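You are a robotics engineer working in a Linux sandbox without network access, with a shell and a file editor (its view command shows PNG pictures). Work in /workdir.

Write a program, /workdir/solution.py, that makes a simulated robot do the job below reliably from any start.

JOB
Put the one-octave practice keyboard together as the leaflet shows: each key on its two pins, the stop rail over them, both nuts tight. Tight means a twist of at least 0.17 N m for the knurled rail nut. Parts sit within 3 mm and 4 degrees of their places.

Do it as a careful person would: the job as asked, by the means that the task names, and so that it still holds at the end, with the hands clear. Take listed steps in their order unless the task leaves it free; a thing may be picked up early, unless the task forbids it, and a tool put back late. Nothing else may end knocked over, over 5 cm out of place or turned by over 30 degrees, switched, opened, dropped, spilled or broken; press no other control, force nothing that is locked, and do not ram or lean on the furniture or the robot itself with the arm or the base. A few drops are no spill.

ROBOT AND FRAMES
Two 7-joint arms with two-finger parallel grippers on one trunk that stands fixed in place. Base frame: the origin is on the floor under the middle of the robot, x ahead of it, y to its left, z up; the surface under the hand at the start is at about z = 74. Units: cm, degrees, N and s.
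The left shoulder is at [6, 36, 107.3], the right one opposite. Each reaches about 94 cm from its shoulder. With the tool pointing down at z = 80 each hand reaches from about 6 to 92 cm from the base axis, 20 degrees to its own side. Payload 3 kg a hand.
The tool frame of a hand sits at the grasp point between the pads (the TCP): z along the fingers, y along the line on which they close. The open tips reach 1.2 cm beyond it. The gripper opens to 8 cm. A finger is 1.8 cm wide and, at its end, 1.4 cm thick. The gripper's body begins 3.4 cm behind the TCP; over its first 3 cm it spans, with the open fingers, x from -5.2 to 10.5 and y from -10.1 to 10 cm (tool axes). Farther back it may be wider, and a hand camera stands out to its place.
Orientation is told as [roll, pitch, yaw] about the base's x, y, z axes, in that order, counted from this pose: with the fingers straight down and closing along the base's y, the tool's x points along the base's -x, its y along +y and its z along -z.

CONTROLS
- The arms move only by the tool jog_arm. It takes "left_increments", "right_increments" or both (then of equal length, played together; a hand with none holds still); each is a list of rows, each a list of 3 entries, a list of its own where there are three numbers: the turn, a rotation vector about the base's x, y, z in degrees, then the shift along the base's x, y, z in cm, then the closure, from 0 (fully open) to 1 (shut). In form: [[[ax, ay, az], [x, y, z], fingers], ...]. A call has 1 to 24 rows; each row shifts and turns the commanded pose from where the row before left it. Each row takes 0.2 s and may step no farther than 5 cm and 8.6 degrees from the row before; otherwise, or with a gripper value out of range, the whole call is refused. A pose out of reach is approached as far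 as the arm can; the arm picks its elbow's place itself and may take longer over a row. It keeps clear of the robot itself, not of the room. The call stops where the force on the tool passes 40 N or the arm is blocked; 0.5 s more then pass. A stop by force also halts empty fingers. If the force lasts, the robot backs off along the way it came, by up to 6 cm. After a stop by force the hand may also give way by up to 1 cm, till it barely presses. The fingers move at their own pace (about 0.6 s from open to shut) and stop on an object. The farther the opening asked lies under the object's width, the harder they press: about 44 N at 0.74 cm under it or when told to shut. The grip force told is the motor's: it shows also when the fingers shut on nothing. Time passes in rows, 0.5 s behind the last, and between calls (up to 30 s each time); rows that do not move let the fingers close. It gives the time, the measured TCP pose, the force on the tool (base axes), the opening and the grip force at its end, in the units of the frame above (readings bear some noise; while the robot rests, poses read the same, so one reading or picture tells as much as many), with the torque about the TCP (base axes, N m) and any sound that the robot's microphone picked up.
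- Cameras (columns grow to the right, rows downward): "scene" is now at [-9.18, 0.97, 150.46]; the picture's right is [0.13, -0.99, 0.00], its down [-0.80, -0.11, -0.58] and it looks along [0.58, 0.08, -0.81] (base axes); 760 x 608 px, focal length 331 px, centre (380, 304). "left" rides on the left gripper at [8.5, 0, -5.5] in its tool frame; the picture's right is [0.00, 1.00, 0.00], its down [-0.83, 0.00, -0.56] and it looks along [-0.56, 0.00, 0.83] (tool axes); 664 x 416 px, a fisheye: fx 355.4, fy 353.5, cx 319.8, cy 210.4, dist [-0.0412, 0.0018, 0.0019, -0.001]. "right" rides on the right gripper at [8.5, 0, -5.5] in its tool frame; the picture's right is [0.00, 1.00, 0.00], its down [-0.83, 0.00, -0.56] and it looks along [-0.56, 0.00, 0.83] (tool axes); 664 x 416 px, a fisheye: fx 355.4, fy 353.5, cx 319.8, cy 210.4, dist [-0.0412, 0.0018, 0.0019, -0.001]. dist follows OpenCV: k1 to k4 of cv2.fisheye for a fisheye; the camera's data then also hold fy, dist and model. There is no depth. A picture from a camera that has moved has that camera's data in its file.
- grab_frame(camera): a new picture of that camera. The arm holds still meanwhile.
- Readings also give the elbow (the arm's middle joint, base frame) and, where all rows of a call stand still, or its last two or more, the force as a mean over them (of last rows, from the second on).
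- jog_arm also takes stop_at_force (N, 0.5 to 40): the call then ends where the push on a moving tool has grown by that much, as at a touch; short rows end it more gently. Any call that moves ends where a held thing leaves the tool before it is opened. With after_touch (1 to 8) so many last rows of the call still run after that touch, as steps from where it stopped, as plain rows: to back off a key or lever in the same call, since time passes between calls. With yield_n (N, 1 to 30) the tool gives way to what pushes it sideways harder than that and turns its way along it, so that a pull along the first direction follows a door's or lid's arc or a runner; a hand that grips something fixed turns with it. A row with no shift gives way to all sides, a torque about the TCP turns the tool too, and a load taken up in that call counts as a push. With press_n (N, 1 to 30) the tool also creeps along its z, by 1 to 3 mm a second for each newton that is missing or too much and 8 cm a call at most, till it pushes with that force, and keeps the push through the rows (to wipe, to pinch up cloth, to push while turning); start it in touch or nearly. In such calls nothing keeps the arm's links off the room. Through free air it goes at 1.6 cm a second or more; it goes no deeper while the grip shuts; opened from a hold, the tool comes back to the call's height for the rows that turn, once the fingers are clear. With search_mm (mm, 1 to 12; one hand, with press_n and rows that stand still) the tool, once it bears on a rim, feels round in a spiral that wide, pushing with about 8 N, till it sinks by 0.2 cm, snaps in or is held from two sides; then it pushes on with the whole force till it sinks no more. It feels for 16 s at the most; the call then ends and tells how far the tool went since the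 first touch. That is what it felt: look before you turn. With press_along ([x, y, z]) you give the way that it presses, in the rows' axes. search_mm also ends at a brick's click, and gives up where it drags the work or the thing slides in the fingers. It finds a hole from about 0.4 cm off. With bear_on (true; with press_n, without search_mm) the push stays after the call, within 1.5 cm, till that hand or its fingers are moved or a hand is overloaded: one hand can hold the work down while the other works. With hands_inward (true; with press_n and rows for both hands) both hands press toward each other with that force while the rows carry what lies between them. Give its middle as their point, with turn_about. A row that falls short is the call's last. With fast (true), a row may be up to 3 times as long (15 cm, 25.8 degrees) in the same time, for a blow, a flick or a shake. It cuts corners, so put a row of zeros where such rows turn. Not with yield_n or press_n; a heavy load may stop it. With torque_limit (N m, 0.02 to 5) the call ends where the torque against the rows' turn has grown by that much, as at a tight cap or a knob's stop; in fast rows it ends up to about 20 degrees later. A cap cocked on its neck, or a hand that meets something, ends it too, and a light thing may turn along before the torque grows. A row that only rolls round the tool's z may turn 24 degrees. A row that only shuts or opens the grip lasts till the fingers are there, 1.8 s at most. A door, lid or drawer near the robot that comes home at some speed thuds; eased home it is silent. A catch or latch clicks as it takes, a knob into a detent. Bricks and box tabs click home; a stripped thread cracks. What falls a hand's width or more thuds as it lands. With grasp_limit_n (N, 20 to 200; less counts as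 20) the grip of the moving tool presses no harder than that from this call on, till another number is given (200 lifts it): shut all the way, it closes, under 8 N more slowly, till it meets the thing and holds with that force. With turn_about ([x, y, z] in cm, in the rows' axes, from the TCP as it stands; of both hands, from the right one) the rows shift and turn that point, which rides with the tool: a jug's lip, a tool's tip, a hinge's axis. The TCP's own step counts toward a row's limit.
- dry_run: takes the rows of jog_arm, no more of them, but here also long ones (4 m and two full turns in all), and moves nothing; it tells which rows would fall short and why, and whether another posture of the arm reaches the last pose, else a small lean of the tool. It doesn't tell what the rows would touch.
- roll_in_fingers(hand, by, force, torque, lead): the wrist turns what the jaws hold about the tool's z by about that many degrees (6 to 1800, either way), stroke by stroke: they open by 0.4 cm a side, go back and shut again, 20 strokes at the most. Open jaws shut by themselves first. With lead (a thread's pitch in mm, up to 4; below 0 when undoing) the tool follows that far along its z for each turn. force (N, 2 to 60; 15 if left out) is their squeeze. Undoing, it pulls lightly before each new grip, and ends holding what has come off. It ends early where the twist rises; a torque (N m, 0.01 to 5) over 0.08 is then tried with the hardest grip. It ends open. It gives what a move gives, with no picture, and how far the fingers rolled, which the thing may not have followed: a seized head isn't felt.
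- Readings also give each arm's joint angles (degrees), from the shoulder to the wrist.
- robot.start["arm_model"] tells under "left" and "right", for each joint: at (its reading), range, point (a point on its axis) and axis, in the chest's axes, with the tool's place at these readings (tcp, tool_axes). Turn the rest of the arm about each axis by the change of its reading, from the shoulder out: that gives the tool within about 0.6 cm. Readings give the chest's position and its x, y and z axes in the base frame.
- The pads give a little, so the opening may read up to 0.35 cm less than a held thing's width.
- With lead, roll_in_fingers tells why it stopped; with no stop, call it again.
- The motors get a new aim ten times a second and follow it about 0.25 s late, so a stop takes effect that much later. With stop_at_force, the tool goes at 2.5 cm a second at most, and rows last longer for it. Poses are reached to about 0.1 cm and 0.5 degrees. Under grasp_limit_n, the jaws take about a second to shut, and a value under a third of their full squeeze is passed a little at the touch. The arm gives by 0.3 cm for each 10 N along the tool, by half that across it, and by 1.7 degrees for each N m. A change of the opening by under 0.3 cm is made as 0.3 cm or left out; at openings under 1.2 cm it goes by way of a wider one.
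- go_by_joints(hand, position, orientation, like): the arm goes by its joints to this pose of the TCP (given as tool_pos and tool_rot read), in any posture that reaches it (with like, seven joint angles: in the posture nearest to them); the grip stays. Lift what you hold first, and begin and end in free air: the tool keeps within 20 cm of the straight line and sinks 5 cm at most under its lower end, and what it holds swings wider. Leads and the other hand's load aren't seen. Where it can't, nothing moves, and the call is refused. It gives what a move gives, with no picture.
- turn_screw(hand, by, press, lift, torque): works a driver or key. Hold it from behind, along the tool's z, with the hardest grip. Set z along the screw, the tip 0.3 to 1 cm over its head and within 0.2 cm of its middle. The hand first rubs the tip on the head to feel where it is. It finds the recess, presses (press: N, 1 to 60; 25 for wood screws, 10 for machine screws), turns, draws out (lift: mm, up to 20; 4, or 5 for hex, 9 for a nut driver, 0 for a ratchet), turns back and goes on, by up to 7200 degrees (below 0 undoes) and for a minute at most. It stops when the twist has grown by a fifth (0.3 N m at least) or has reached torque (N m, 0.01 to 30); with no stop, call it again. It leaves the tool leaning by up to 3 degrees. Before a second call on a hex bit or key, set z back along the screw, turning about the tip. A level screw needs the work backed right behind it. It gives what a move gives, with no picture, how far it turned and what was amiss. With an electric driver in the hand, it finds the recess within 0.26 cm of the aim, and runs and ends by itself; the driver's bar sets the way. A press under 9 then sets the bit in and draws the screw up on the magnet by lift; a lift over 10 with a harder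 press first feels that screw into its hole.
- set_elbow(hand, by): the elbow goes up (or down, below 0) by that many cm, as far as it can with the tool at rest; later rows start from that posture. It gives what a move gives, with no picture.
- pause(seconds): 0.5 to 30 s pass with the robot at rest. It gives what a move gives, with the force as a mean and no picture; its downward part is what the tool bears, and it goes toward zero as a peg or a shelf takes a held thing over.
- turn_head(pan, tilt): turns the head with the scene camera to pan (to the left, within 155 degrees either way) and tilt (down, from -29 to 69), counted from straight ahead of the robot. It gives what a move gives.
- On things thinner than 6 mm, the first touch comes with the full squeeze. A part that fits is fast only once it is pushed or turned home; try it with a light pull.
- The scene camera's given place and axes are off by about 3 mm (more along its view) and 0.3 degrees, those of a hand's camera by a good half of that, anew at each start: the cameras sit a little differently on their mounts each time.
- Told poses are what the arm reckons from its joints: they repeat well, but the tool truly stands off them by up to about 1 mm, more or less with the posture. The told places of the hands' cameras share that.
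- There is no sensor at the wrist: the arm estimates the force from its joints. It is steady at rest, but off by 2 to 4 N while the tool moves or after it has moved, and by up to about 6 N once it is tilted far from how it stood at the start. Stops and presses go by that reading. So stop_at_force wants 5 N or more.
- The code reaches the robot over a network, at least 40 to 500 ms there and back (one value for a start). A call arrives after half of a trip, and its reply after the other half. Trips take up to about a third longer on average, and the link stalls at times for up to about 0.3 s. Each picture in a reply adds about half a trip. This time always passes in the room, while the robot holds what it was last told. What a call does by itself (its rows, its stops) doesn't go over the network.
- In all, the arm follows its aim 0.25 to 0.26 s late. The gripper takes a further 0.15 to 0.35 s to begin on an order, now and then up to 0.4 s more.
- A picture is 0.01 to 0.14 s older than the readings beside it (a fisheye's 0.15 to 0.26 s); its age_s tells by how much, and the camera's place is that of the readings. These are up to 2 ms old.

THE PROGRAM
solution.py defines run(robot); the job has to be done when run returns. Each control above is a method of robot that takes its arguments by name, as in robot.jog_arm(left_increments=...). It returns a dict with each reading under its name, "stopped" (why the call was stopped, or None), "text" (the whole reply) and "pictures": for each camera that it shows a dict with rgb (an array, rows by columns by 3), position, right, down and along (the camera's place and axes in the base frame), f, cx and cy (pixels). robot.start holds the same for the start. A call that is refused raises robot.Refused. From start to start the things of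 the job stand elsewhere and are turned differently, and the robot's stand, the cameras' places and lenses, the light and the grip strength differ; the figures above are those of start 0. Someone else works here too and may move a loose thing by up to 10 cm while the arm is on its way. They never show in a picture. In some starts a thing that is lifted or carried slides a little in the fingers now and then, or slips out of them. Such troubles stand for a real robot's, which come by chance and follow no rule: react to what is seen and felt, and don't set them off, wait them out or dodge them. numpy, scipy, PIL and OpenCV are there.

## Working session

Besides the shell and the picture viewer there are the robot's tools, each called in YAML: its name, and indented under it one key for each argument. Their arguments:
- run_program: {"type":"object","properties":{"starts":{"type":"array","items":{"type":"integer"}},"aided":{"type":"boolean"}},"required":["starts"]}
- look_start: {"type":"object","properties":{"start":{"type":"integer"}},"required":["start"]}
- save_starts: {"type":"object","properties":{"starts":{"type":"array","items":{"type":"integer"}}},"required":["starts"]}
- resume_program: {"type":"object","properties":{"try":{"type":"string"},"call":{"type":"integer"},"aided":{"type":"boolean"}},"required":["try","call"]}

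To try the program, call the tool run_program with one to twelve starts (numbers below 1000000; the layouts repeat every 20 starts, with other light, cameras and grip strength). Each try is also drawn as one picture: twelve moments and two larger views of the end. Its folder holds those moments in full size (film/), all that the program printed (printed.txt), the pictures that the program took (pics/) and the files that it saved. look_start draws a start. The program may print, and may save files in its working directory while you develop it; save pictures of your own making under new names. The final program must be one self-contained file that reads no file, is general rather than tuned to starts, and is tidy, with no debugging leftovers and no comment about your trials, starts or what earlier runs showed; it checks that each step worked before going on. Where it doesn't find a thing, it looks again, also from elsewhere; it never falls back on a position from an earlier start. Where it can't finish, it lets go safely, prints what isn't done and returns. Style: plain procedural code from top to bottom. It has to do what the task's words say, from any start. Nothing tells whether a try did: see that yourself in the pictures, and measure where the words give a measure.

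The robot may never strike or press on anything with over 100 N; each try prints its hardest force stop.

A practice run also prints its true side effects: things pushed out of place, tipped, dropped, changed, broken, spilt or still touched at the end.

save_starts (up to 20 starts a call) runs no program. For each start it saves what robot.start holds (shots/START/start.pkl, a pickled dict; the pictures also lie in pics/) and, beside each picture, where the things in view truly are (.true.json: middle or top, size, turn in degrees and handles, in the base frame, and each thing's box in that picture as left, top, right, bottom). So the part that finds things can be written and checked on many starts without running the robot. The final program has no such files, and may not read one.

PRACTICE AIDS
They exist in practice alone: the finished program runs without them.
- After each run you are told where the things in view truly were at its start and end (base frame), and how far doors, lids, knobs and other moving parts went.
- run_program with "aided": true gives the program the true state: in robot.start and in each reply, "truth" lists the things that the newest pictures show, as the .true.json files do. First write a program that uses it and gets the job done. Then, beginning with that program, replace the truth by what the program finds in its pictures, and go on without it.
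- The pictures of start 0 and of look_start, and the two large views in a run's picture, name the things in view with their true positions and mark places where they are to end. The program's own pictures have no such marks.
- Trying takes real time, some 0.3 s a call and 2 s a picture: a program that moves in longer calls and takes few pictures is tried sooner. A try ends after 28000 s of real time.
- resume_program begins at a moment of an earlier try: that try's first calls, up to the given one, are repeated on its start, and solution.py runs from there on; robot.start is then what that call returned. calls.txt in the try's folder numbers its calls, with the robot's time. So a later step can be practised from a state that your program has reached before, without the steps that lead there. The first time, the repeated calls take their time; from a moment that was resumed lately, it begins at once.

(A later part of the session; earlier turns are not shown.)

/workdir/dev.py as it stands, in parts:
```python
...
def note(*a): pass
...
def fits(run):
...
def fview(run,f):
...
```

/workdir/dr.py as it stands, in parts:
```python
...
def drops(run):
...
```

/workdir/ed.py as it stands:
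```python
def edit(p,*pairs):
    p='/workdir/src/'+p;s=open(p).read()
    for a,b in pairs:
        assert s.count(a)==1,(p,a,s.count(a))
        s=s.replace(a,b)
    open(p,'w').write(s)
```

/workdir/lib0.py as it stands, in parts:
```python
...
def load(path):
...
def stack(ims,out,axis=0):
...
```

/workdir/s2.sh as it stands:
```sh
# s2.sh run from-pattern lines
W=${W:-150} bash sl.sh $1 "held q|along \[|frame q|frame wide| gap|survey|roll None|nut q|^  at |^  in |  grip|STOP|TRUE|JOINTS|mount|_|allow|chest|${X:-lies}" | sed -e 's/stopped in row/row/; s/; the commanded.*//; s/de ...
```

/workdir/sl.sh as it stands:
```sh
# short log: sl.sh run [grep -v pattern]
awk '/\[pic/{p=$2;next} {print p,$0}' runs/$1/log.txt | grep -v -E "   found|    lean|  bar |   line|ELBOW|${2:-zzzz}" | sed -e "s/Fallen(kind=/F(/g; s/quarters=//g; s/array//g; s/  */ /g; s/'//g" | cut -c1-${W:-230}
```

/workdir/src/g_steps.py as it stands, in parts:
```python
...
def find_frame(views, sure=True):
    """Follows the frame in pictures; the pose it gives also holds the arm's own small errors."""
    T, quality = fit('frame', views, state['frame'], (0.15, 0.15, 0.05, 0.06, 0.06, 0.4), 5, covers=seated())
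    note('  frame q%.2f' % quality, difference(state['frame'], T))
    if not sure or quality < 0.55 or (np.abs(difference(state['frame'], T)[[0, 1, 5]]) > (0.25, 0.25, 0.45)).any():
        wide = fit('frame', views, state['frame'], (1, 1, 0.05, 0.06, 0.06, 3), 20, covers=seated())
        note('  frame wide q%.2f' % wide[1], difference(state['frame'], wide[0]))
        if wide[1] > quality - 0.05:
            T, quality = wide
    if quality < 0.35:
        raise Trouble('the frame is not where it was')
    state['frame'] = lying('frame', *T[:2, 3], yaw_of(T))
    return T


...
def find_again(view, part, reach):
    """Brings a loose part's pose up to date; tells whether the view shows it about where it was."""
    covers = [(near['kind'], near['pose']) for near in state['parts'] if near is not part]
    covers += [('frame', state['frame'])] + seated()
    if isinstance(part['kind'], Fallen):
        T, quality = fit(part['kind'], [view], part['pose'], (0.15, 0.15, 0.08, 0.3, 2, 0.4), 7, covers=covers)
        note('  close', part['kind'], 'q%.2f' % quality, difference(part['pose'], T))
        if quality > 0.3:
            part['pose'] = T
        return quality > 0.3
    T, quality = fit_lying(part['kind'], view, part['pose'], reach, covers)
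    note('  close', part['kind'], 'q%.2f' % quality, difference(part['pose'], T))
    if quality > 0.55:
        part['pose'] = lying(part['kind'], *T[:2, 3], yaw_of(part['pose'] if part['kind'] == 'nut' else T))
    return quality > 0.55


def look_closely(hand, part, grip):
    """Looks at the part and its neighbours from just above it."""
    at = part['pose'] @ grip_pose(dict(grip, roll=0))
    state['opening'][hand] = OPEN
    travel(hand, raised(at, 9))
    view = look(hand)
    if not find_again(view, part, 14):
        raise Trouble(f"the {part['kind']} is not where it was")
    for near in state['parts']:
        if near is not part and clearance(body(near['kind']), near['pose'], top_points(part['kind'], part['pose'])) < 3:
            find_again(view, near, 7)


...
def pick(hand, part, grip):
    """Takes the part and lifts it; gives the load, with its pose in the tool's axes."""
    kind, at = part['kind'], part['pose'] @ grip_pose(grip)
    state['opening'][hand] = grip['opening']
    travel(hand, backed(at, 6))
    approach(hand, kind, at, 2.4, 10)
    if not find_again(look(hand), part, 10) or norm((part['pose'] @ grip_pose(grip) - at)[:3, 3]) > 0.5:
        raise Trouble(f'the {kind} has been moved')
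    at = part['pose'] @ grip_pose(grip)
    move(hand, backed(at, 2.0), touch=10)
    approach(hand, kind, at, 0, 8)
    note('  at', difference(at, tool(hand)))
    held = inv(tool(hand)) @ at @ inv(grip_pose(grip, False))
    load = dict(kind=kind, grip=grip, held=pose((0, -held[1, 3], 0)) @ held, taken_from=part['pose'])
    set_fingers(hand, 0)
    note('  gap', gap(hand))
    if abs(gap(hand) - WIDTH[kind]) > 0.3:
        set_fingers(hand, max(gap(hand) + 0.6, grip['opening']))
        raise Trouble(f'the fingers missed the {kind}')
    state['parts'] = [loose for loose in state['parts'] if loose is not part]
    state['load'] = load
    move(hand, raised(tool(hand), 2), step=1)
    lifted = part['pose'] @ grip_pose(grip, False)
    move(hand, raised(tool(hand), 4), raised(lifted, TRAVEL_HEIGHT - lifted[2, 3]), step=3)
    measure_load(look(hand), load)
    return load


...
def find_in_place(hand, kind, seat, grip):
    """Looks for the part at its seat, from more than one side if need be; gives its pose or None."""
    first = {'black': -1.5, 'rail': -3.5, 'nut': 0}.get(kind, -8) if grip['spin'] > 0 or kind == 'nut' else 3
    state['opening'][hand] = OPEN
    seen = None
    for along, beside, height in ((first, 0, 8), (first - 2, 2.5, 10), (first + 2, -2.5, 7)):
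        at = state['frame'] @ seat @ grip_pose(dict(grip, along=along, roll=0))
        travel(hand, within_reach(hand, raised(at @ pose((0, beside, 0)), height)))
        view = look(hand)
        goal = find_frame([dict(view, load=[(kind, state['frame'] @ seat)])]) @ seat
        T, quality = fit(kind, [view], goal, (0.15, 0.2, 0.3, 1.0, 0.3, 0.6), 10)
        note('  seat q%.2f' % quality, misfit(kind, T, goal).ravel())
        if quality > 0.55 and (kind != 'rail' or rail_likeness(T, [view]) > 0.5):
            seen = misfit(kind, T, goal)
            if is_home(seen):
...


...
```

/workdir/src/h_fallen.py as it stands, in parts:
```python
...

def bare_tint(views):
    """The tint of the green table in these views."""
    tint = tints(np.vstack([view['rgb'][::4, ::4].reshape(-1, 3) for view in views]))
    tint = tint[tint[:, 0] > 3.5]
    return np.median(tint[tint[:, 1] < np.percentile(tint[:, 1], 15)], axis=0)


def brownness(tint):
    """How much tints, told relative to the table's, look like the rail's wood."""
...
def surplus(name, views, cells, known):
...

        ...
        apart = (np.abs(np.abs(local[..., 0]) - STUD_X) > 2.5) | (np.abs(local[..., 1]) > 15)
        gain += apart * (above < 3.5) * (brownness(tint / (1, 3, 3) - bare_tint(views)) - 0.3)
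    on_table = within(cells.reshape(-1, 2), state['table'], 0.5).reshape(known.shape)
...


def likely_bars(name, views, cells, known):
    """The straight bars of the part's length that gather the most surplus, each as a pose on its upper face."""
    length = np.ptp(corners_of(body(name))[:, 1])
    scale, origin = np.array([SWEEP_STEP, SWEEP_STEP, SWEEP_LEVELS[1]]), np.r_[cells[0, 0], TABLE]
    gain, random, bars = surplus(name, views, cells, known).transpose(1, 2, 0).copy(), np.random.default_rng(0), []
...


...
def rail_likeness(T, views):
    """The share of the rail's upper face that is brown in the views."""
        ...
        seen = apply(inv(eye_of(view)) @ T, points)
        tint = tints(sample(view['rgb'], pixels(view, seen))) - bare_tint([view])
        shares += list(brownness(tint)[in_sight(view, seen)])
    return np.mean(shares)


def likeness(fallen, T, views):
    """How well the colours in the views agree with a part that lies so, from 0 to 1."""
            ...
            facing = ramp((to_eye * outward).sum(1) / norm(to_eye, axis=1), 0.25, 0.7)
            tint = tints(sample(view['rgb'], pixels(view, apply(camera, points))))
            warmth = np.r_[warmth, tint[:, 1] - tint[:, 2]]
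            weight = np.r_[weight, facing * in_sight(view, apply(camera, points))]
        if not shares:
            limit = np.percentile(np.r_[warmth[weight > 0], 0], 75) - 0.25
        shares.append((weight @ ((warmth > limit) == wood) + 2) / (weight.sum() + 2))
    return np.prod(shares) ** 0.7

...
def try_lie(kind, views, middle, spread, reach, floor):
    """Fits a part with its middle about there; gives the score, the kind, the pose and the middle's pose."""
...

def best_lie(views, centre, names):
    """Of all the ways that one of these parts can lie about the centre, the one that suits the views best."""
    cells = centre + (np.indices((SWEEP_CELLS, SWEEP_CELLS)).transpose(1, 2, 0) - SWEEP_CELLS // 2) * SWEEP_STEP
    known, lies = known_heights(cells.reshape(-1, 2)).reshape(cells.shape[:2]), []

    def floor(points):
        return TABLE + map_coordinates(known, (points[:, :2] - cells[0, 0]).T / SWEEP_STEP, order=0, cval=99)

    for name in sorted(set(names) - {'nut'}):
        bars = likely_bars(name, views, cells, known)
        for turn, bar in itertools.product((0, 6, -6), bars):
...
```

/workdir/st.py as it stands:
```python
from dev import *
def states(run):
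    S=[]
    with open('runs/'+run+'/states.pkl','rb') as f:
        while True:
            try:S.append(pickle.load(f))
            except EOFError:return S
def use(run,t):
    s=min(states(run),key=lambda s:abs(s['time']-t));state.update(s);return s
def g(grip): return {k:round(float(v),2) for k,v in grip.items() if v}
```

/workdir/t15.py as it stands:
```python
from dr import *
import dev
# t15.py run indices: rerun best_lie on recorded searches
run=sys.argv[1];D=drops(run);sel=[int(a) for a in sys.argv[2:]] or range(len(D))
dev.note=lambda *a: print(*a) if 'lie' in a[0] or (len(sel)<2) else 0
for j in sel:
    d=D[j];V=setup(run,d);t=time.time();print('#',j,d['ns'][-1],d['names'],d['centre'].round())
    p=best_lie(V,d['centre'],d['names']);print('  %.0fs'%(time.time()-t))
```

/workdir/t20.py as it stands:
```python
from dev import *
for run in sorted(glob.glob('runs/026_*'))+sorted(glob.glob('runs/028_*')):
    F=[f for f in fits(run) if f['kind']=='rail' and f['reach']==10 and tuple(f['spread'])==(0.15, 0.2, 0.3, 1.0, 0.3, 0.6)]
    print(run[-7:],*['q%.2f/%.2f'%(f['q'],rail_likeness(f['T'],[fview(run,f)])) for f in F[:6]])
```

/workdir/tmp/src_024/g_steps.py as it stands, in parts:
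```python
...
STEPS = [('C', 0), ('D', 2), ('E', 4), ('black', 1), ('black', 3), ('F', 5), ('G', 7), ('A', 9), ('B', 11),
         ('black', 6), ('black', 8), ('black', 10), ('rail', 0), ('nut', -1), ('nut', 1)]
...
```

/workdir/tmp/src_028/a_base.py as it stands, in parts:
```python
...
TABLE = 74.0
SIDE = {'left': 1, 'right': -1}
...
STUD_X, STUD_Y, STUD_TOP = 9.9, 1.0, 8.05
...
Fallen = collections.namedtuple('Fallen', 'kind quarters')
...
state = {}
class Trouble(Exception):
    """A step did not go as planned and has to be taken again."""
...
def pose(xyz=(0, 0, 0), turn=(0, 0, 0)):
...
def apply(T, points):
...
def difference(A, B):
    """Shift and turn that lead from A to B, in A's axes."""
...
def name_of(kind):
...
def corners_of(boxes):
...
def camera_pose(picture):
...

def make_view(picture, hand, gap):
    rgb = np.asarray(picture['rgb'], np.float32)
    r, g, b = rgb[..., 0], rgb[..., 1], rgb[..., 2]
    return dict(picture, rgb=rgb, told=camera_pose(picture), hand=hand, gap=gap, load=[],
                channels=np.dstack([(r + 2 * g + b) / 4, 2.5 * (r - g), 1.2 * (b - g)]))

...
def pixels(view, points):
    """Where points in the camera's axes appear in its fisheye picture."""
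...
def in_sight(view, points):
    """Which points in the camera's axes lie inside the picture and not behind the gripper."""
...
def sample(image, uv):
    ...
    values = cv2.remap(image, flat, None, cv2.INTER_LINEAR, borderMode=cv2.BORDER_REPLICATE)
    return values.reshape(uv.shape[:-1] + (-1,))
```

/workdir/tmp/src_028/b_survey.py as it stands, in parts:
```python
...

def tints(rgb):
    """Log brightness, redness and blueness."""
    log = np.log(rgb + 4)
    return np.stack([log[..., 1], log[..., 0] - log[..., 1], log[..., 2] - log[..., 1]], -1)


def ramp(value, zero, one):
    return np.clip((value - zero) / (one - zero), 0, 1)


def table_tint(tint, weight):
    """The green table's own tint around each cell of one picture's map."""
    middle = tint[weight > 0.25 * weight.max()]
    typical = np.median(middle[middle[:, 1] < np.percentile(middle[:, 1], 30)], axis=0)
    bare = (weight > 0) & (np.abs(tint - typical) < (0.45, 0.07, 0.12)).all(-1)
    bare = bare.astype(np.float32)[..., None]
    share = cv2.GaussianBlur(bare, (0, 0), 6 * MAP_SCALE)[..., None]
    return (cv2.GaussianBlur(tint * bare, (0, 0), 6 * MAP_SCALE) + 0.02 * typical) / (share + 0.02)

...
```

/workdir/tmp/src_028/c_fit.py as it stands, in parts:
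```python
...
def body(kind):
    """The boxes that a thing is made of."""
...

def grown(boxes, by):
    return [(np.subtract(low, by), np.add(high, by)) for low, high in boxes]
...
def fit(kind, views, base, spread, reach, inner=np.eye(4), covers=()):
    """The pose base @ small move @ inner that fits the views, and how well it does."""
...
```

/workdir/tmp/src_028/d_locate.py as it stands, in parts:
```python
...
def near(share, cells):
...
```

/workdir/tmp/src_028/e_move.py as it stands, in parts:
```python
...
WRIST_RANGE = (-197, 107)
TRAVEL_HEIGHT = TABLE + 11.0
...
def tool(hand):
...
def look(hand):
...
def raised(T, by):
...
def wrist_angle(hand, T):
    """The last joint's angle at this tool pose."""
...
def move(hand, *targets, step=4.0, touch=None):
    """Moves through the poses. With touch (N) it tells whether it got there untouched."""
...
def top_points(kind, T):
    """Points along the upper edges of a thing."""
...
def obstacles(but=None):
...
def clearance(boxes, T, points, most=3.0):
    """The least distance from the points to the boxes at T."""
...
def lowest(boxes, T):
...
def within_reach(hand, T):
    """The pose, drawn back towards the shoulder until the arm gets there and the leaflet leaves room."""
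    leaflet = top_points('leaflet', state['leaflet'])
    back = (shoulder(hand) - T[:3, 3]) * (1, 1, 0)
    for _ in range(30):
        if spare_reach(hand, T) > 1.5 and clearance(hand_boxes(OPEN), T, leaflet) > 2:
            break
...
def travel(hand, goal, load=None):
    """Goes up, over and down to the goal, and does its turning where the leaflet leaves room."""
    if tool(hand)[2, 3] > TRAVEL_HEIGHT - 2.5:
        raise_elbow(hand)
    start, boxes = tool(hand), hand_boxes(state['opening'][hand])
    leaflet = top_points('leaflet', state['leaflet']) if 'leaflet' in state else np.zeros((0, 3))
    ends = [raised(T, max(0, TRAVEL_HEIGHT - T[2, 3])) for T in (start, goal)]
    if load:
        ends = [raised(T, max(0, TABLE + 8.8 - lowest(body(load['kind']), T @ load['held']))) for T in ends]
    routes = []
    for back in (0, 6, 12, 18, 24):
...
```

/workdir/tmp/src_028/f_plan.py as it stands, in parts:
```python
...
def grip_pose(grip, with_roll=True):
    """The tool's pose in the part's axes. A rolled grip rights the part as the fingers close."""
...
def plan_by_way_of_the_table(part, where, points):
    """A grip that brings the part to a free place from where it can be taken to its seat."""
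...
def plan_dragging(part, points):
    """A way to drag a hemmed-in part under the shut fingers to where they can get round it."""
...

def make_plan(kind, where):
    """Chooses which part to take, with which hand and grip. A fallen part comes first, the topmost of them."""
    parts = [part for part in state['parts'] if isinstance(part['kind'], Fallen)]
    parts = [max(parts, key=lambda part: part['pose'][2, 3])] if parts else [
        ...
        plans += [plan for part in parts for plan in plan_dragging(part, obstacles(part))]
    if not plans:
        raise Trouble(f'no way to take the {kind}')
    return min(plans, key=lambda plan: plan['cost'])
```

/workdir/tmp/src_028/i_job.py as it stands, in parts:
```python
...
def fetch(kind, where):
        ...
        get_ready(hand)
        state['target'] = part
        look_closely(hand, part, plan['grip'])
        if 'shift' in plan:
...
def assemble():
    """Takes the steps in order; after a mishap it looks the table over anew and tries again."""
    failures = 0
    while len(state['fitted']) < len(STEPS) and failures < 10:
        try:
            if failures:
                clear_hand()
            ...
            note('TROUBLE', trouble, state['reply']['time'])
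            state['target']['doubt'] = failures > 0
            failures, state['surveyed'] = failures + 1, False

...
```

```bash
cd /workdir && python - <<'E'
from ed import edit
edit('e_move.py',
('''    """The pose, drawn back towards the shoulder until the arm gets there and the leaflet leaves room."""
''','''    """The pose, turned and drawn back towards the shoulder until the arm gets there and the leaflet leaves room."""
'''),
('''    for _ in range(30):
        if spare_reach''','''    for _ in range(60):
        excess = wrist_angle(hand, T) - np.clip(wrist_angle(hand, T), WRIST_RANGE[0] + 1, WRIST_RANGE[1] - 1)
        T = pose(T[:3, 3], (0, 0, -SIDE[hand] * excess)) @ pose(-T[:3, 3]) @ T
        if spare_reach'''),
('''    """Goes up, over and down to the goal, and does its turning where the leaflet leaves room."""
''','''    """Goes up, over and down to the goal, and does its turning where the leaflet leaves room.

    A load passes high enough over the studs to clear them even if it droops in the fingers.
    """
'''),
('''        ends = [raised(T, max(0, TABLE + 8.8 - lowest(body(load['kind']), T @ load['held']))) for T in ends]
''','''        least = TABLE + STUD_TOP + 0.75 + 0.08 * length_of(load['kind'])
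        ends = [raised(T, max(0, least - lowest(body(load['kind']), T @ load['held']))) for T in ends]
'''))
edit('c_fit.py',
('''def grown(boxes, by):''','''def length_of(kind):
    return np.ptp(corners_of(body(kind))[:, 1])


def grown(boxes, by):'''))
edit('h_fallen.py',
("    length = np.ptp(corners_of(body(name))[:, 1])\n","    length = length_of(name)\n"))
edit('g_steps.py',
("    if quality < 0.35:\n        raise Trouble('the frame","    if quality < (0.48 if sure else 0.35):\n        raise Trouble('the frame"),
("    travel(hand, raised(at, 9))\n    view = look(hand)","    travel(hand, within_reach(hand, raised(at, 9)))\n    view = look(hand)"),
("    move(hand, raised(tool(hand), 4), raised(lifted, TRAVEL_HEIGHT - lifted[2, 3]), step=3)\n",
 "    move(hand, raised(tool(hand), 4), within_reach(hand, raised(lifted, max(TRAVEL_HEIGHT - lifted[2, 3], 6))), step=3)\n"))
E
X=zzz bash s2.sh 028_start5 'Fallen|F.A' 400 | grep -n "F(A" | head -40 | cut -c1-170
```

```text
1:298] lies [(F(A, 0), 0.87)]
2:298] lie F(A, 0) [55.59 26.39 75.79] -86 [-0.7 -0.01 0.71]
5:323] lies [(F(A, 2), 0.48), (F(A, -1), 0.46), (F(A, 2), 0.46), (F(A, 2), 0.45)]
6:330] lies [(F(A, 2), 0.56), (F(A, -1), 0.55), (F(A, 2), 0.51), (F(A, 1), 0.51)]
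7:330] lie F(A, 2) [77.55 40.15 81.88] 13 [0.47 0.07 0.88]
9:330] F(A, 2) 9 left {a6, s90, d0.95, o2.82, cost: 0.6}  1560.9
10:331] close F(A, 2) q0.25 [-0.02 -0.02 -0. 0. 0.28 0.11]
11:331] TROUBLE the F(A, 2) is not where it was 1595.0
12:356] lies [(F(A, 2), 0.59), (F(A, 2), 0.59), (F(A, 2), 0.53), (F(A, 2), 0.48)]
13:356] lie F(A, 2) [76.99 26.67 75.42] -94 [0.32 0.02 0.95]
15:356] F(A, 2) 9 left {a4, s90, roll: 13, d0.95, o2.91, cost: 5.33} True None 1681.3
16:357] close F(A, 2) q0.12 [-0. 0. 0. -0. 0.46 -0.05]
17:357] TROUBLE the F(A, 2) is not where it was 1713.3
18:382] lies [(F(A, 2), 0.59), (F(A, 2), 0.55), (F(A, 2), 0.53), (F(A, 2), 0.49)]
19:382] lie F(A, 2) [74.75 27.06 75.04] -91 [ 0.03 -0.04 1. ]
21:382] F(A, 2) 9 left {a-7, s90, d0.95, o2.82, cost: 3.3} True None 1797.9
22:383] close F(A, 2) q0.43 [-0.01 0.04 0. -0.01 -0.01 0.08]
25:384] close F(A, 2) q0.33 [ 0.01 0.01 -0. 0. 0.1 -0.06]
27:384] TROUBLE the fingers missed the F(A, 2) 1840.9
28:409] lies [(F(A, 2), 0.52), (F(A, 2), 0.5), (F(A, 2), 0.49), (F(A, 2), 0.45)]
29:409] lie F(A, 2) [71.95 30.3 75.29] -80 [-0.02 0.01 1. ]
31:409] F(A, 2) 9 left {a6, s90, d0.95, o2.82, cost: 0.6}  1924.5
32:410] close F(A, 2) q0.00 [-0.06 -0. -0. -0. 0. 0.04]
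33:410] TROUBLE the F(A, 2) is not where it was 1956.5
34:435] lies [(F(A, 2), 0.43), (F(A, 2), 0.43), (F(A, 2), 0.41), (F(A, 2), 0.41)]
35:442] lies [(F(A, 2), 0.54), (F(A, 2), 0.51), (F(A, 2), 0.5), (F(A, 2), 0.5)]
36:442] lie F(A, 2) [81.65 36.97 76.57] 26 [ 0.48 -0.01 0.88]
38:442] F(A, 2) 9 left {a6, s-90, roll: -20, d0.75, o2.95, cost: 9.87}  2081.8
39:443] close F(A, 2) q0.40 [ 0.24 0.02 -0.03 0. 0.46 -0.04]
41:444] close F(A, 2) q0.62 [-0.2 -0.01 0.02 0.01 -1.27 -0.25]
44:469] lies [(F(A, 2), 0.53), (F(A, 2), 0.49), (F(A, 2), 0.48), (F(A, 2), 0.48)]
45:469] lie F(A, 2) [76.03 24.91 75.37] -102 [ 0.06 -0. 1. ]
47:469] F(A, 2) 9 left {a6, s90, d0.95, o2.82, cost: 0.6}  2213.9
48:470] close F(A, 2) q0.29 [ 0.02 0.01 0. 0.01 -0.25 -0.07]
49:470] TROUBLE the F(A, 2) is not where it was 2246.2
50:495] lies [(F(A, 2), 0.49), (F(A, 2), 0.47), (F(A, 2), 0.47), (F(A, 2), 0.45)]
51:502] lies [(F(A, 2), 0.57), (F(A, 2), 0.54), (F(A, 2), 0.51), (F(A, 2), 0.48)]
52:502] lie F(A, 2) [82.29 17.97 76.75] -13 [ 0.53 -0.04 0.85]
54:502] F(A, 2) 9 left {a6, s90, d0.75, o2.82, cost: 2.2}  2372.2
55:503] close F(A, 2) q0.54 [ 0.02 0.02 0. 0.03 -0.08 0.11]
```

```bash
cd /workdir && X=zzz bash s2.sh 028_start5 '^21[6-9]' 60 | cut -c1-140 | head -48; python mv.py .75 028_start5:298 028_start5:300 028_start5:323 028_start5:330 028_start5:383 028_start5:444
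```

```text
216] in [-0.12 -0.11 0.89 -0.03 0.08 3.13] [2.3, 1.2, 1.2]
219] in [-0.2 -0.01 0.74 -0.09 0.03 1.74] [5.4, -0.6, -2.2]
222] in [-0.11 -0. 0.54 -0.15 0.05 1.71] [0.9, 0.7, 1.0]
224] TROUBLE the frame is not where it was 1073.2
232] STOCK .., (black, ([56., 25.])), (black, ([ 62., -14.])), (black, ([
232] F 5 left {a3.5, s-90, d0.95, o2.22, cost: 5.0}  1113.6
233] close F q1.00 [ 0.02 0.05 -0.01 0.01 0. -0.05]
234] close F q1.00 [-0.01 -0.05 -0.01 0.01 0. -0.01]
234] at [-0.07 0.03 0.06 0.3 -0. -0.32]
238] in [-0.05 0.09 0.01 -0.03 0.09 -0.08] [0.9, -0.9, -0.6]
239] seat q0.92 [ 0.02 0.26 0.12 0.04 0.26 -0.01]
239] G 7 right {a3.5, s90, d0.95, o2.22}  1157.3
240] close G q1.00 [ 0.07 -0.04 -0. -0. -0. -0.06]
241] close G q1.00 [-0. 0.05 0.01 -0.01 -0. -0.04]
241] at [-0. 0. 0. -0. -0.2 -0.11]
241] TROUBLE the right arm was stopped: row 4 (right hand): the held thing left the tool
256] lies [(F(G, 0), 0.65)]
256] lie F(G, 0) [ 62.75 -42.48 75.67] -89 [-0.02 -0. 1. ]
256] STOCK .. -14.])), (black, ([80., 6.])), (rail, ([80., 37.])), (nut, 
256] G 7 right {a3.5, s90, d0.95, o2.22}  1217.2
257] close G q0.75 [ 0.01 -0.05 -0. -0. -0. -0.06]
258] close G q0.75 [ 0.03 0.05 0. -0.01 -0. 0.02]
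258] at [ 0.03 0.02 -0.01 -0.2 0.4 -0.03]
261] TROUBLE the right arm was stopped: test drop 1258.9
262] seat q0.81 [ 0.05 0.02 -0.04 0.05 0.02 0.04]
263] seat q0.81 [ 0.05 -0.06 0.04 0.05 -0.06 0.07]
271] STOCK .. -14.])), (black, ([80., 6.])), (rail, ([80., 37.])), (nut, 
271] A 9 left {a1.8, s90, roll: -20, d0.75, o2.35, cost: 9.95}  1290.1
272] close A q1.00 [-0. -0.02 0. -0. -0. -0.17]
272] close black q1.00 [-0.05 -0.03 -0. -0. -0. -0.42]
273] close A q1.00 [-0.03 -0.05 0.01 -0.01 -0. -0.04]
273] at [ 0.05 -0.01 -0.04 -0. -0.38 0.14]
273] TROUBLE the left arm was stopped: test drop 1324.7
298] lies [(F(A, 0), 0.87)]
298] lie F(A, 0) [55.59 26.39 75.79] -86 [-0.7 -0.01 0.71]
298] STOCK ..[80., 6.])), (rail, ([81., 37.])), (nut, ([ 70., -35.])), (n
298] TROUBLE no way to take the A 1410.7
323] lies [(F(A, 2), 0.48), (F(A, -1), 0.46), (F(A, 2), 0.46), (F(A, 2), 0.45)]
330] lies [(F(A, 2), 0.56), (F(A, -1), 0.55), (F(A, 2), 0.51), (F(A, 1), 0.51)]
330] lie F(A, 2) [77.55 40.15 81.88] 13 [0.47 0.07 0.88]
330] STOCK ..[80., 6.])), (rail, ([80., 37.])), (nut, ([ 70., -35.])), (n
330] F(A, 2) 9 left {a6, s90, d0.95, o2.82, cost: 0.6}  1560.9
331] close F(A, 2) q0.25 [-0.02 -0.02 -0. 0. 0.28 0.11]
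331] TROUBLE the F(A, 2) is not where it was 1595.0
356] lies [(F(A, 2), 0.59), (F(A, 2), 0.59), (F(A, 2), 0.53), (F(A, 2), 0.48)]
356] lie F(A, 2) [76.99 26.67 75.42] -94 [0.32 0.02 0.95]
356] STOCK ..[80., 6.])), (rail, ([80., 37.])), (nut, ([ 70., -35.])), (n
356] F(A, 2) 9 left {a4, s90, roll: 13, d0.95, o2.91, cost: 5.33} True None 1681.3
```

View /workdir/tmp/m.png

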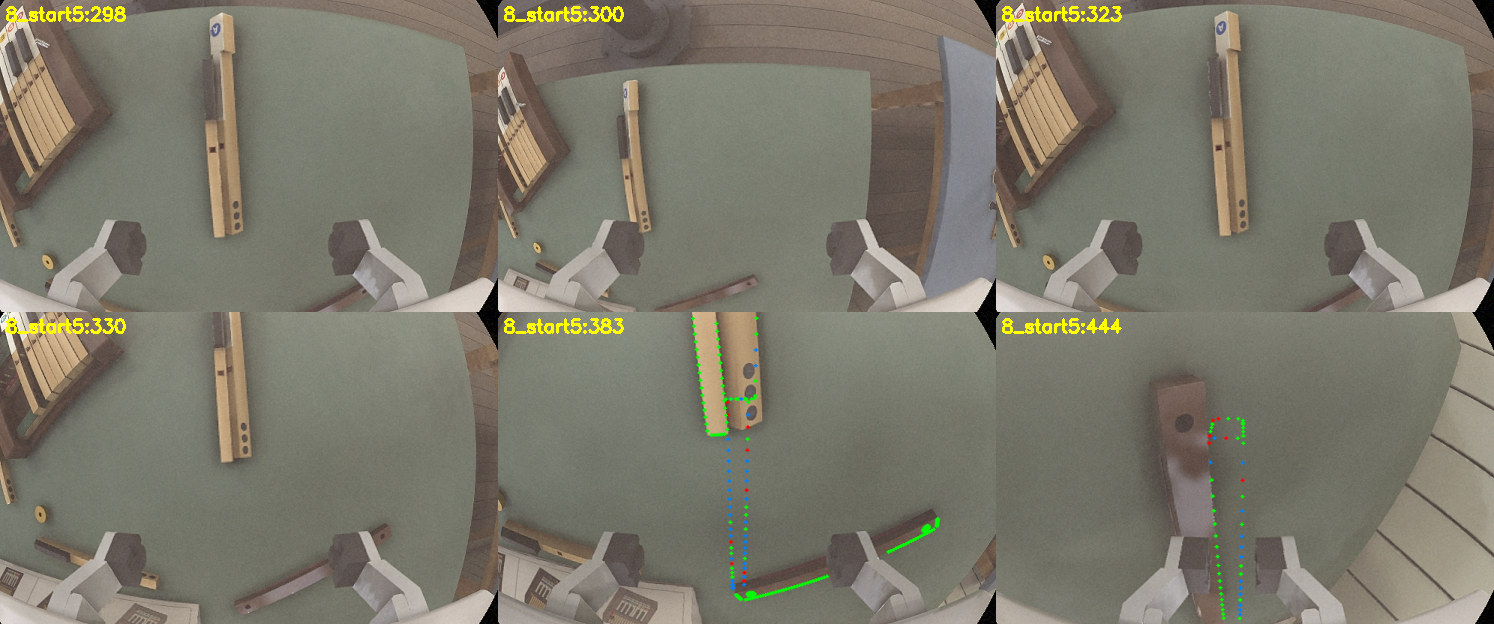

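```bash
cd /workdir && python - <<'E'
from ed import edit
edit('a_base.py',
('''def make_view(picture, hand, gap):
    rgb = np.asarray(picture['rgb'], np.float32)
    r, g, b = rgb[..., 0], rgb[..., 1], rgb[..., 2]
    return dict(picture, rgb=rgb, told=camera_pose(picture), hand=hand, gap=gap, load=[],
''','''def tints(rgb):
    """Log brightness, redness and blueness."""
    log = np.log(rgb + 4)
    return np.stack([log[..., 1], log[..., 0] - log[..., 1], log[..., 2] - log[..., 1]], -1)


def bare_tint(rgb):
    """The tint of the green table in a picture."""
    tint = tints(rgb[::4, ::4]).reshape(-1, 3)
    tint = tint[tint[:, 0] >= np.percentile(tint[:, 0], 10)]
    return np.median(tint[tint[:, 1] <= np.percentile(tint[:, 1], 15)], axis=0)


def make_view(picture, hand, gap):
    rgb = np.asarray(picture['rgb'], np.float32)
    r, g, b = rgb[..., 0], rgb[..., 1], rgb[..., 2]
    return dict(picture, rgb=rgb, told=camera_pose(picture), hand=hand, gap=gap, load=[], bare=bare_tint(rgb),
'''),
('''    return values.reshape(uv.shape[:-1] + (-1,))
''','''    return values.reshape(uv.shape[:-1] + (-1,))


def tints_at(view, points):
    """The tints at points in the camera's axes, relative to the bare table's."""
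    return tints(sample(view['rgb'], pixels(view, points))) - view['bare']
'''))
edit('b_survey.py',
('''def tints(rgb):
    """Log brightness, redness and blueness."""
    log = np.log(rgb + 4)
    return np.stack([log[..., 1], log[..., 0] - log[..., 1], log[..., 2] - log[..., 1]], -1)


''',''))
edit('h_fallen.py',
('''def bare_tint(views):
    """The tint of the green table in these views."""
    tint = tints(np.vstack([view['rgb'][::4, ::4].reshape(-1, 3) for view in views]))
    tint = tint[tint[:, 0] > 3.5]
    return np.median(tint[tint[:, 1] < np.percentile(tint[:, 1], 15)], axis=0)


''',''),
("brownness(tint / (1, 3, 3) - bare_tint(views))","brownness(tint / (1, 3, 3) - views[-1]['bare'])"),
('''        tint = tints(sample(view['rgb'], pixels(view, seen))) - bare_tint([view])
        shares += list(brownness(tint)[in_sight(view, seen)])
''','''        shares += list(brownness(tints_at(view, seen))[in_sight(view, seen)])
'''),
("            tint = tints(sample(view['rgb'], pixels(view, apply(camera, points))))\n","            tint = tints_at(view, apply(camera, points))\n"),
("            limit = np.percentile(np.r_[warmth[weight > 0], 0], 75) - 0.25\n","            limit = max(np.percentile(np.r_[warmth[weight > 0], 0], 75) - 0.25, 0.18)\n"),
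('''def best_lie(views, centre, names):
    """Of all the ways that one of these parts can lie about the centre, the one that suits the views best."""
''','''def best_lie(views, centre, names):
    """Of all the ways that one of these parts can lie about the centre, the one that suits the views best.

    A fallen part is first tried as it lay when it was last seen.
    """
'''),
('''    for name in sorted(set(names) - {'nut'}):
''','''    for part in state['lost']:
        if isinstance(part['kind'], Fallen) and part['kind'].kind in names:
            middle = part['pose'] @ pose((0, corners_of(body(part['kind']))[[0, -1], 1].mean(), 0))
            lies.append(try_lie(part['kind'], views, middle, (0.3, 0.3, 0.2, 1, 5, 1), 7, floor))
    for name in sorted(set(names) - {'nut'}) if max(map(by_score, lies), default=0) < 0.75 else []:
'''))
E
python t20.py | cut -c1-100; python - <<'E'
from dr import *
for j,d in enumerate(drops('028_start5')): print(j,d['ns'][-1],d['names'],d['centre'].round(),[(p['kind'],p.get('doubt')) for p in d['state']['lost'] if isinstance(p['kind'],Fallen)],end=' | ') if j<12 else 0
E
```

```text
start35 q0.89/0.95
start36
start37 q0.87/0.94
start38 q0.84/0.93
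start42 q0.76/0.95
start43 q0.82/0.93
start44 q0.89/0.95
start45 q0.70/0.94
start47 q0.85/0.95
start50 q0.89/0.93
start51 q0.79/0.94
start59 q0.89/0.92
_start0
_start1 q0.35/0.13 q0.56/0.10 q0.30/0.10 q0.65/0.08
_start2 q0.36/0.14 q0.58/0.15 q0.38/0.11 q0.49/0.18 q0.32/0.22 q0.38/0.11
_start3 q0.43/0.14 q0.53/0.15 q0.47/0.08
_start5
_start6 q0.81/0.09 q0.68/0.12 q0.70/0.14 q0.79/0.09 q0.76/0.10 q0.76/0.10
_start7 q0.82/0.95
_start8 q0.74/0.95
0 56 ['D'] [57.  8.] [] | 1 76 ['D'] [ 57. -51.] [] | 2 111 ['black'] [56. 25.] [] | 3 149 ['black'] [58.  3.] [] | 4 169 ['black'] [ 51. -27.] [] | 5 186 ['black'] [ 51. -27.] [] | 6 203 ['black'] [ 51. -26.] [] | 7 256 ['G'] [ 62. -42.] [] | 8 298 ['A'] [55. 28.] [] | 9 323 ['A'] [55. 27.] [(Fallen(kind='A', quarters=0), None)] | 10 330 ['A'] [66. 27.] [(Fallen(kind='A', quarters=0), None)] | 11 356 ['A'] [78. 40.] [(Fallen(kind='A', quarters=2), True)] | 
```

```bash
cd /workdir && python - <<'E'
from ed import edit
edit('f_plan.py',
('''def make_plan(kind, where):
    """Chooses which part to take, with which hand and grip. A fallen part comes first, the topmost of them."""
''','''def neighbours(part):
    points = top_points(part['kind'], part['pose'])
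    return [other for other in state['parts']
            if other is not part and clearance(body(other['kind']), other['pose'], points) < 3]


def make_plan(kind, where):
    """Chooses which part to take, with which hand and grip. A fallen part comes first, the topmost of them.

    Where there is no getting at it, a neighbour is moved out of the way.
    """
'''),
('''    if not plans:
        raise Trouble(f'no way''','''    for other in [] if plans else [other for part in parts for other in neighbours(part)]:
        plans += (plan_by_way_of_the_table(other, dict(STEPS)[name_of(other['kind'])], obstacles(other))
                  or plan_dragging(other, obstacles(other)))
    if not plans:
        raise Trouble(f'no way'''))
edit('g_steps.py',
('''    for near in state['parts']:
        if near is not part and clearance(body(near['kind']), near['pose'], top_points(part['kind'], part['pose'])) < 3:
            find_again(view, near, 7)
''','''    for other in neighbours(part):
        find_again(view, other, 7)
'''),
("    covers = [(near['kind'], near['pose']) for near in state['parts'] if near is not part]","    covers = [(other['kind'], other['pose']) for other in state['parts'] if other is not part]"))
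E
cat t18.py; python - <<'E'
from st import *
s=[s for s in states('028_start5') if any(p['kind']==Fallen('A',0) for p in s['parts'])][0]
state.update(s);t=time.time()
p=make_plan('A',9);print(p['part']['kind'],p['hand'],g(p['grip']),p.get('shift'),p.get('rest'),p['cost'],time.time()-t)
E
```

```text
from st import *
def show(p): print('   ',p['part']['kind'],p['hand'],g(p['grip']),'cost %.1f'%p['cost'],'rest',None if p.get('rest') is None else p['rest'][:2,3],'shift',p.get('shift'),flush=True)
for run,t,k,w in (('026_start44',872,'nut',1),('026_start44',928.5,'nut',1),('026_start36',883,'black',10),('026_start36',661,'black',10),('026_start45',441,'black',8),('026_start47',150,'E',4)):
    use(run,t);t0=time.time()
    try: show(make_plan(k,w))
    except Trouble as e: print(e)
    print(run,t,'%.1fs'%(time.time()-t0),flush=True)
black left {'along': 1.8, 'spin': 90.0, 'roll': -20.0, 'depth': 0.75, 'opening': 2.35, 'cost': 9.95} None [[ 0.6  0.8  0.  69. ]
 [-0.8  0.6 -0.  18. ]
 [-0.   0.   1.  75.8]
 [ 0.   0.   0.   1. ]] 34.67487563132462 32.57734680175781
```

```bash
cd /workdir && python - <<'E'
from ed import edit
edit('i_job.py',
('''        state['target'] = part
''','''        state['target'], part['aim'] = part, part['pose'] @ grip_pose(plan['grip'])
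'''),
('''        if isinstance(part['kind'], Fallen):
            state['parts'][-1]['doubt'], state['surveyed'] = True, False
''','''        state['parts'][-1]['doubt'] = isinstance(part['kind'], Fallen)
        state['surveyed'] = not any(isinstance(other['kind'], Fallen) for other in [part] + state['parts'])
'''),
('''    """Takes the steps in order; after a mishap it looks the table over anew and tries again."""
''','''    """Takes the steps in order; after a mishap it looks the table over anew and tries again.

    From the second mishap on, it also looks at the part from all round and prefers another grip.
    """
'''),
('''            state['target']['doubt'] = failures > 0
''','''            if failures and state['target']:
                state['target']['doubt'] = True
                state['blocked'].append(state['target']['aim'])
'''))
edit('g_steps.py',
('''        T, quality = fit(part['kind'], [view], part['pose'], (0.15, 0.15, 0.08, 0.3, 2, 0.4), 7, covers=covers)
        note('  close', part['kind'], 'q%.2f' % quality, difference(part['pose'], T))
''','''        T, quality = fit(part['kind'], [view], part['pose'], (0.15, 0.15, 0.08, 0.3, 2, 0.4), 7, covers=covers)
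        note('  close', part['kind'], 'q%.2f' % quality, 'like %.2f' % likeness(part['kind'], T, [view]), difference(part['pose'], T))
'''),
("rail_likeness(T, [view]) > 0.5)","rail_likeness(T, [view]) > 0.4)"))
E
cat > t21.py <<'E'
from dev import *
# close looks at fallen parts: quality and likeness
for run in sorted(glob.glob('runs/02[678]_*')):
    F=[f for f in fits(run) if isinstance(f['kind'],Fallen) and f['reach']==7 and len(f['covers'])]
    if F: print(run[5:],*['%d:%s%d q%.2f/%.2f'%(f['n'],f['kind'].kind[:2],f['kind'].quarters,f['q'],likeness(f['kind'],f['T'],[fview(run,f)])) for f in F[:26] if f['kind'].kind!='nut'],sep=' | ')
E
python t21.py
```

```text
026_start36 | 144:bl2 q0.93/0.97 | 145:bl2 q0.89/1.00 | 163:bl2 q0.76/1.00 | 164:bl2 q0.81/1.00 | 190:bl1 q0.92/1.00 | 191:bl1 q0.96/1.00 | 217:bl1 q0.92/1.00 | 218:bl1 q0.93/1.00 | 244:bl1 q0.95/1.00 | 245:bl1 q0.93/1.00 | 271:bl1 q0.92/1.00 | 272:bl1 q1.00/1.00 | 273:bl1 q1.00/1.00
026_start38 | 67:bl1 q0.92/1.00 | 68:bl1 q0.96/1.00
026_start44
026_start45 | 126:bl0 q1.00/1.00 | 127:bl0 q0.77/1.00
027_start36 | 1:bl1 q0.91/1.00 | 27:bl1 q0.89/1.00 | 28:bl1 q1.00/1.00 | 46:bl1 q1.00/1.00 | 47:bl1 q1.00/1.00
028_start1 | 74:bl-1 q0.89/1.00 | 75:bl-1 q1.00/1.00
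028_start2 | 258:ra-1 q0.11/0.51 | 358:ra0 q0.28/0.76 | 412:ra0 q0.36/0.38 | 413:ra0 q0.43/0.36 | 605:ra-1 q0.69/0.92
028_start3 | 198:E0 q1.00/1.00 | 199:E0 q0.67/1.00
028_start5 | 57:D1 q1.00/1.00 | 58:D1 q0.83/1.00 | 150:bl2 q1.00/1.00 | 151:bl2 q0.75/1.00 | 331:A2 q0.25/0.62 | 357:A2 q0.12/0.31 | 383:A2 q0.43/0.21 | 384:A2 q0.33/0.35 | 410:A2 q0.00/0.42 | 443:A2 q0.40/0.23 | 444:A2 q0.62/0.43 | 470:A2 q0.29/0.42 | 503:A2 q0.54/0.55 | 504:A2 q0.67/0.42 | 530:A2 q0.00/0.46
028_start6 | 56:C0 q0.82/1.00 | 57:C0 q0.74/1.00 | 73:C0 q0.81/1.00 | 74:C0 q0.66/1.00
028_start8 | 45:C0 q1.00/1.00 | 46:C0 q0.83/1.00 | 211:G-1 q0.38/0.24 | 211:B2 q0.56/0.62 | 212:G-1 q0.59/0.75 | 252:B2 q0.51/1.00 | 252:G2 q0.25/1.00 | 253:B2 q0.66/0.90 | 279:G1 q0.90/1.00 | 279:B2 q0.19/0.41 | 280:G1 q1.00/1.00 | 313:G1 q0.89/1.00 | 313:B2 q0.67/0.46 | 314:G1 q1.00/1.00
```

```bash
cd /workdir && X=zzz bash s2.sh 028_start8 '^18[0-9]' 70 | cut -c1-130 | grep -v STOCK | head -44; python mv.py .75 028_start8:210 028_start8:211 028_start8:252 028_start8:279 028_start8:313 028_start8:312
```

```text
(no output)
```

View /workdir/tmp/m.png

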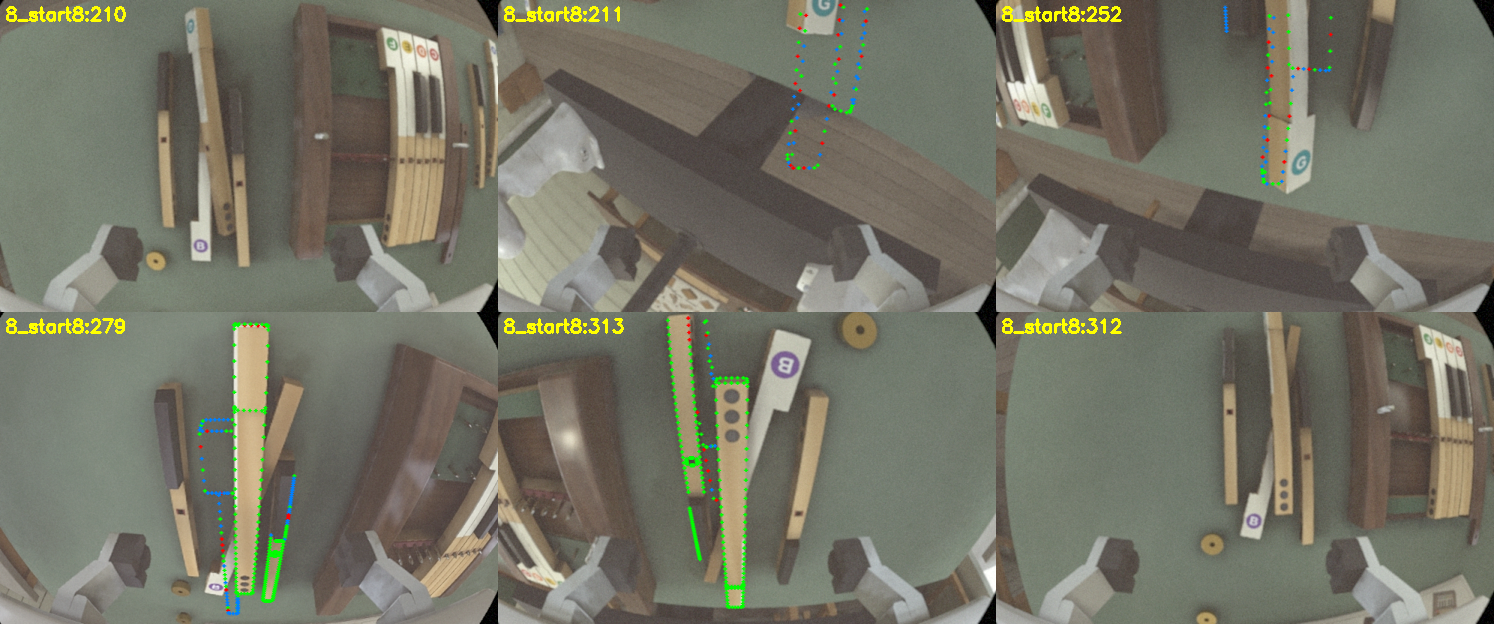

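```bash
cd /workdir && python - <<'E'
from ed import edit
edit('g_steps.py',
('''        note('  close', part['kind'], 'q%.2f' % quality, 'like %.2f' % likeness(part['kind'], T, [view]), difference(part['pose'], T))
        if quality > 0.3:
            part['pose'] = T
        return quality > 0.3
''','''        quality *= likeness(part['kind'], T, [view])
        note('  close', part['kind'], 'q%.2f' % quality, difference(part['pose'], T))
        if quality > 0.42:
            part['pose'] = T
        return quality > 0.42
'''))
E
python - <<'E'
from dr import *
for run in ('028_start8',):
  for j,d in enumerate(drops(run)): print(j,d['ns'][-1],d['names'],d['centre'].round(),end=' | ')
E
echo; grep -n " lie Fallen\|pic" runs/028_start8/log.txt | awk '/pic/{p=$3;next}{print p,$0}' | sed "s/Fallen(kind=//; s/quarters=//" | cut -c1-100
```

```text
0 44 ['C'] [56. 34.] | 1 63 ['C'] [63. 45.] | 2 124 ['black'] [71. 33.] | 3 155 ['black'] [ 54. -31.] | 4 203 ['G', 'B'] [ 61. -14.] | 5 203 ['G'] [ 61. -14.] | 6 210 ['G'] [ 60. -10.] | 7 237 ['G', 'B'] [ 61. -14.] | 8 237 ['G'] [ 61. -14.] | 9 244 ['G'] [ 47. -15.] | 10 251 ['G'] [ 58. -15.] | 11 278 ['G', 'B'] [ 55. -13.] | 12 278 ['B'] [ 55. -13.] | 13 305 ['G', 'B'] [ 67. -15.] | 14 305 ['B'] [ 67. -15.] | 15 312 ['B'] [ 78. -15.] | 16 332 ['G', 'B'] [ 57. -27.] | 17 332 ['G'] [ 57. -27.] | 
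44] 171:  lie 'C', 0) [56.65 35.85 77.49] 20 [-0.09 -0.17  0.98]
63] 243:  lie 'C', 0) [63.15 44.99 75.74] -91 [-0.02 -0.    1.  ]
124] 495:  lie 'black', 0) [71.29 33.26 75.54] -139 [-0.04  0.02  1.  ]
155] 620:  lie 'black', 0) [ 54.11 -30.7   75.63] -90 [-0.02  0.01  1.  ]
203] 825:  lie 'B', 2) [ 50.15 -16.52  77.37] 102 [-0.01  0.09  1.  ]
210] 868:  lie 'G', -1) [ 47.09 -15.85  79.5 ] 100 [0.49 0.22 0.84]
237] 991:  lie 'B', 2) [ 54.43 -13.5   77.06] 91 [0.31 0.1  0.95]
251] 1062:  lie 'G', 2) [ 68.17 -13.84  76.19] -84 [-0.05 -0.07  1.  ]
278] 1163:  lie 'G', 1) [ 60.06 -13.16  76.89] -88 [0.06 0.   1.  ]
278] 1178:  lie 'B', 2) [ 66.81 -14.47  76.72] -88 [ 0.04 -0.01  1.  ]
305] 1277:  lie 'G', 1) [ 60.11 -13.3   76.99] -88 [-0. -0.  1.]
312] 1320:  lie 'B', 2) [ 76.15 -10.38  75.8 ] -83 [-0.06  0.02  1.  ]
332] 1396:  lie 'B', 0) [ 57.88 -12.99  75.83] 78 [ 0.4  -0.01  0.91]
332] 1402:  lie 'G', 0) [ 57.14 -27.08  75.68] -91 [-0.02 -0.    1.  ]
```

```bash
cd /workdir && (timeout 560 python t15.py 028_start8 0 4 5 7 11 12 > tmp/o1.txt &  timeout 560 python t15.py 028_start5 0 3 8 9 10 11 > tmp/o2.txt; wait); cat tmp/o1.txt tmp/o2.txt | sed "s/Fallen(kind=//g; s/quarters=//g; s/'//g"
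```

```text
# 0 56 [D] [57.  8.]
  lies [(D, 1), 0.7)]
  lie D, 1) [68.24  2.32 78.22] -90 [-0.03 -0.3   0.95]
  16s
# 3 149 [black] [58.  3.]
  lies [(black, 2), 0.73), (black, 0), 0.36), (black, 0), 0.06)]
  lie black, 2) [60.81 -0.71 80.47] -85 [-0.45 -0.19  0.87]
  50s
# 8 298 [A] [55. 28.]
  lies [(A, 0), 0.87)]
  lie A, 0) [55.59 26.39 75.79] -86 [-0.71 -0.01  0.71]
  16s
# 9 323 [A] [55. 27.]
  lies [(A, 0), 0.86), (A, 2), 0.58), (A, 2), 0.41), (A, 0), 0.19)]
  lie A, 0) [55.58 26.4  75.86] -87 [-0.71 -0.01  0.7 ]
  57s
# 10 330 [A] [66. 27.]
  lies [(A, 2), 0.51), (A, -1), 0.48), (A, 1), 0.43), (A, 2), 0.42)]
  lie A, 2) [54.95 27.23 75.85] 90 [-0.1  0.   1. ]
  109s
# 11 356 [A] [78. 40.]
  lies [(A, 0), 0.25), (A, 0), 0.23), (A, 0), 0.18), (A, 0), 0.18)]
  112s
```

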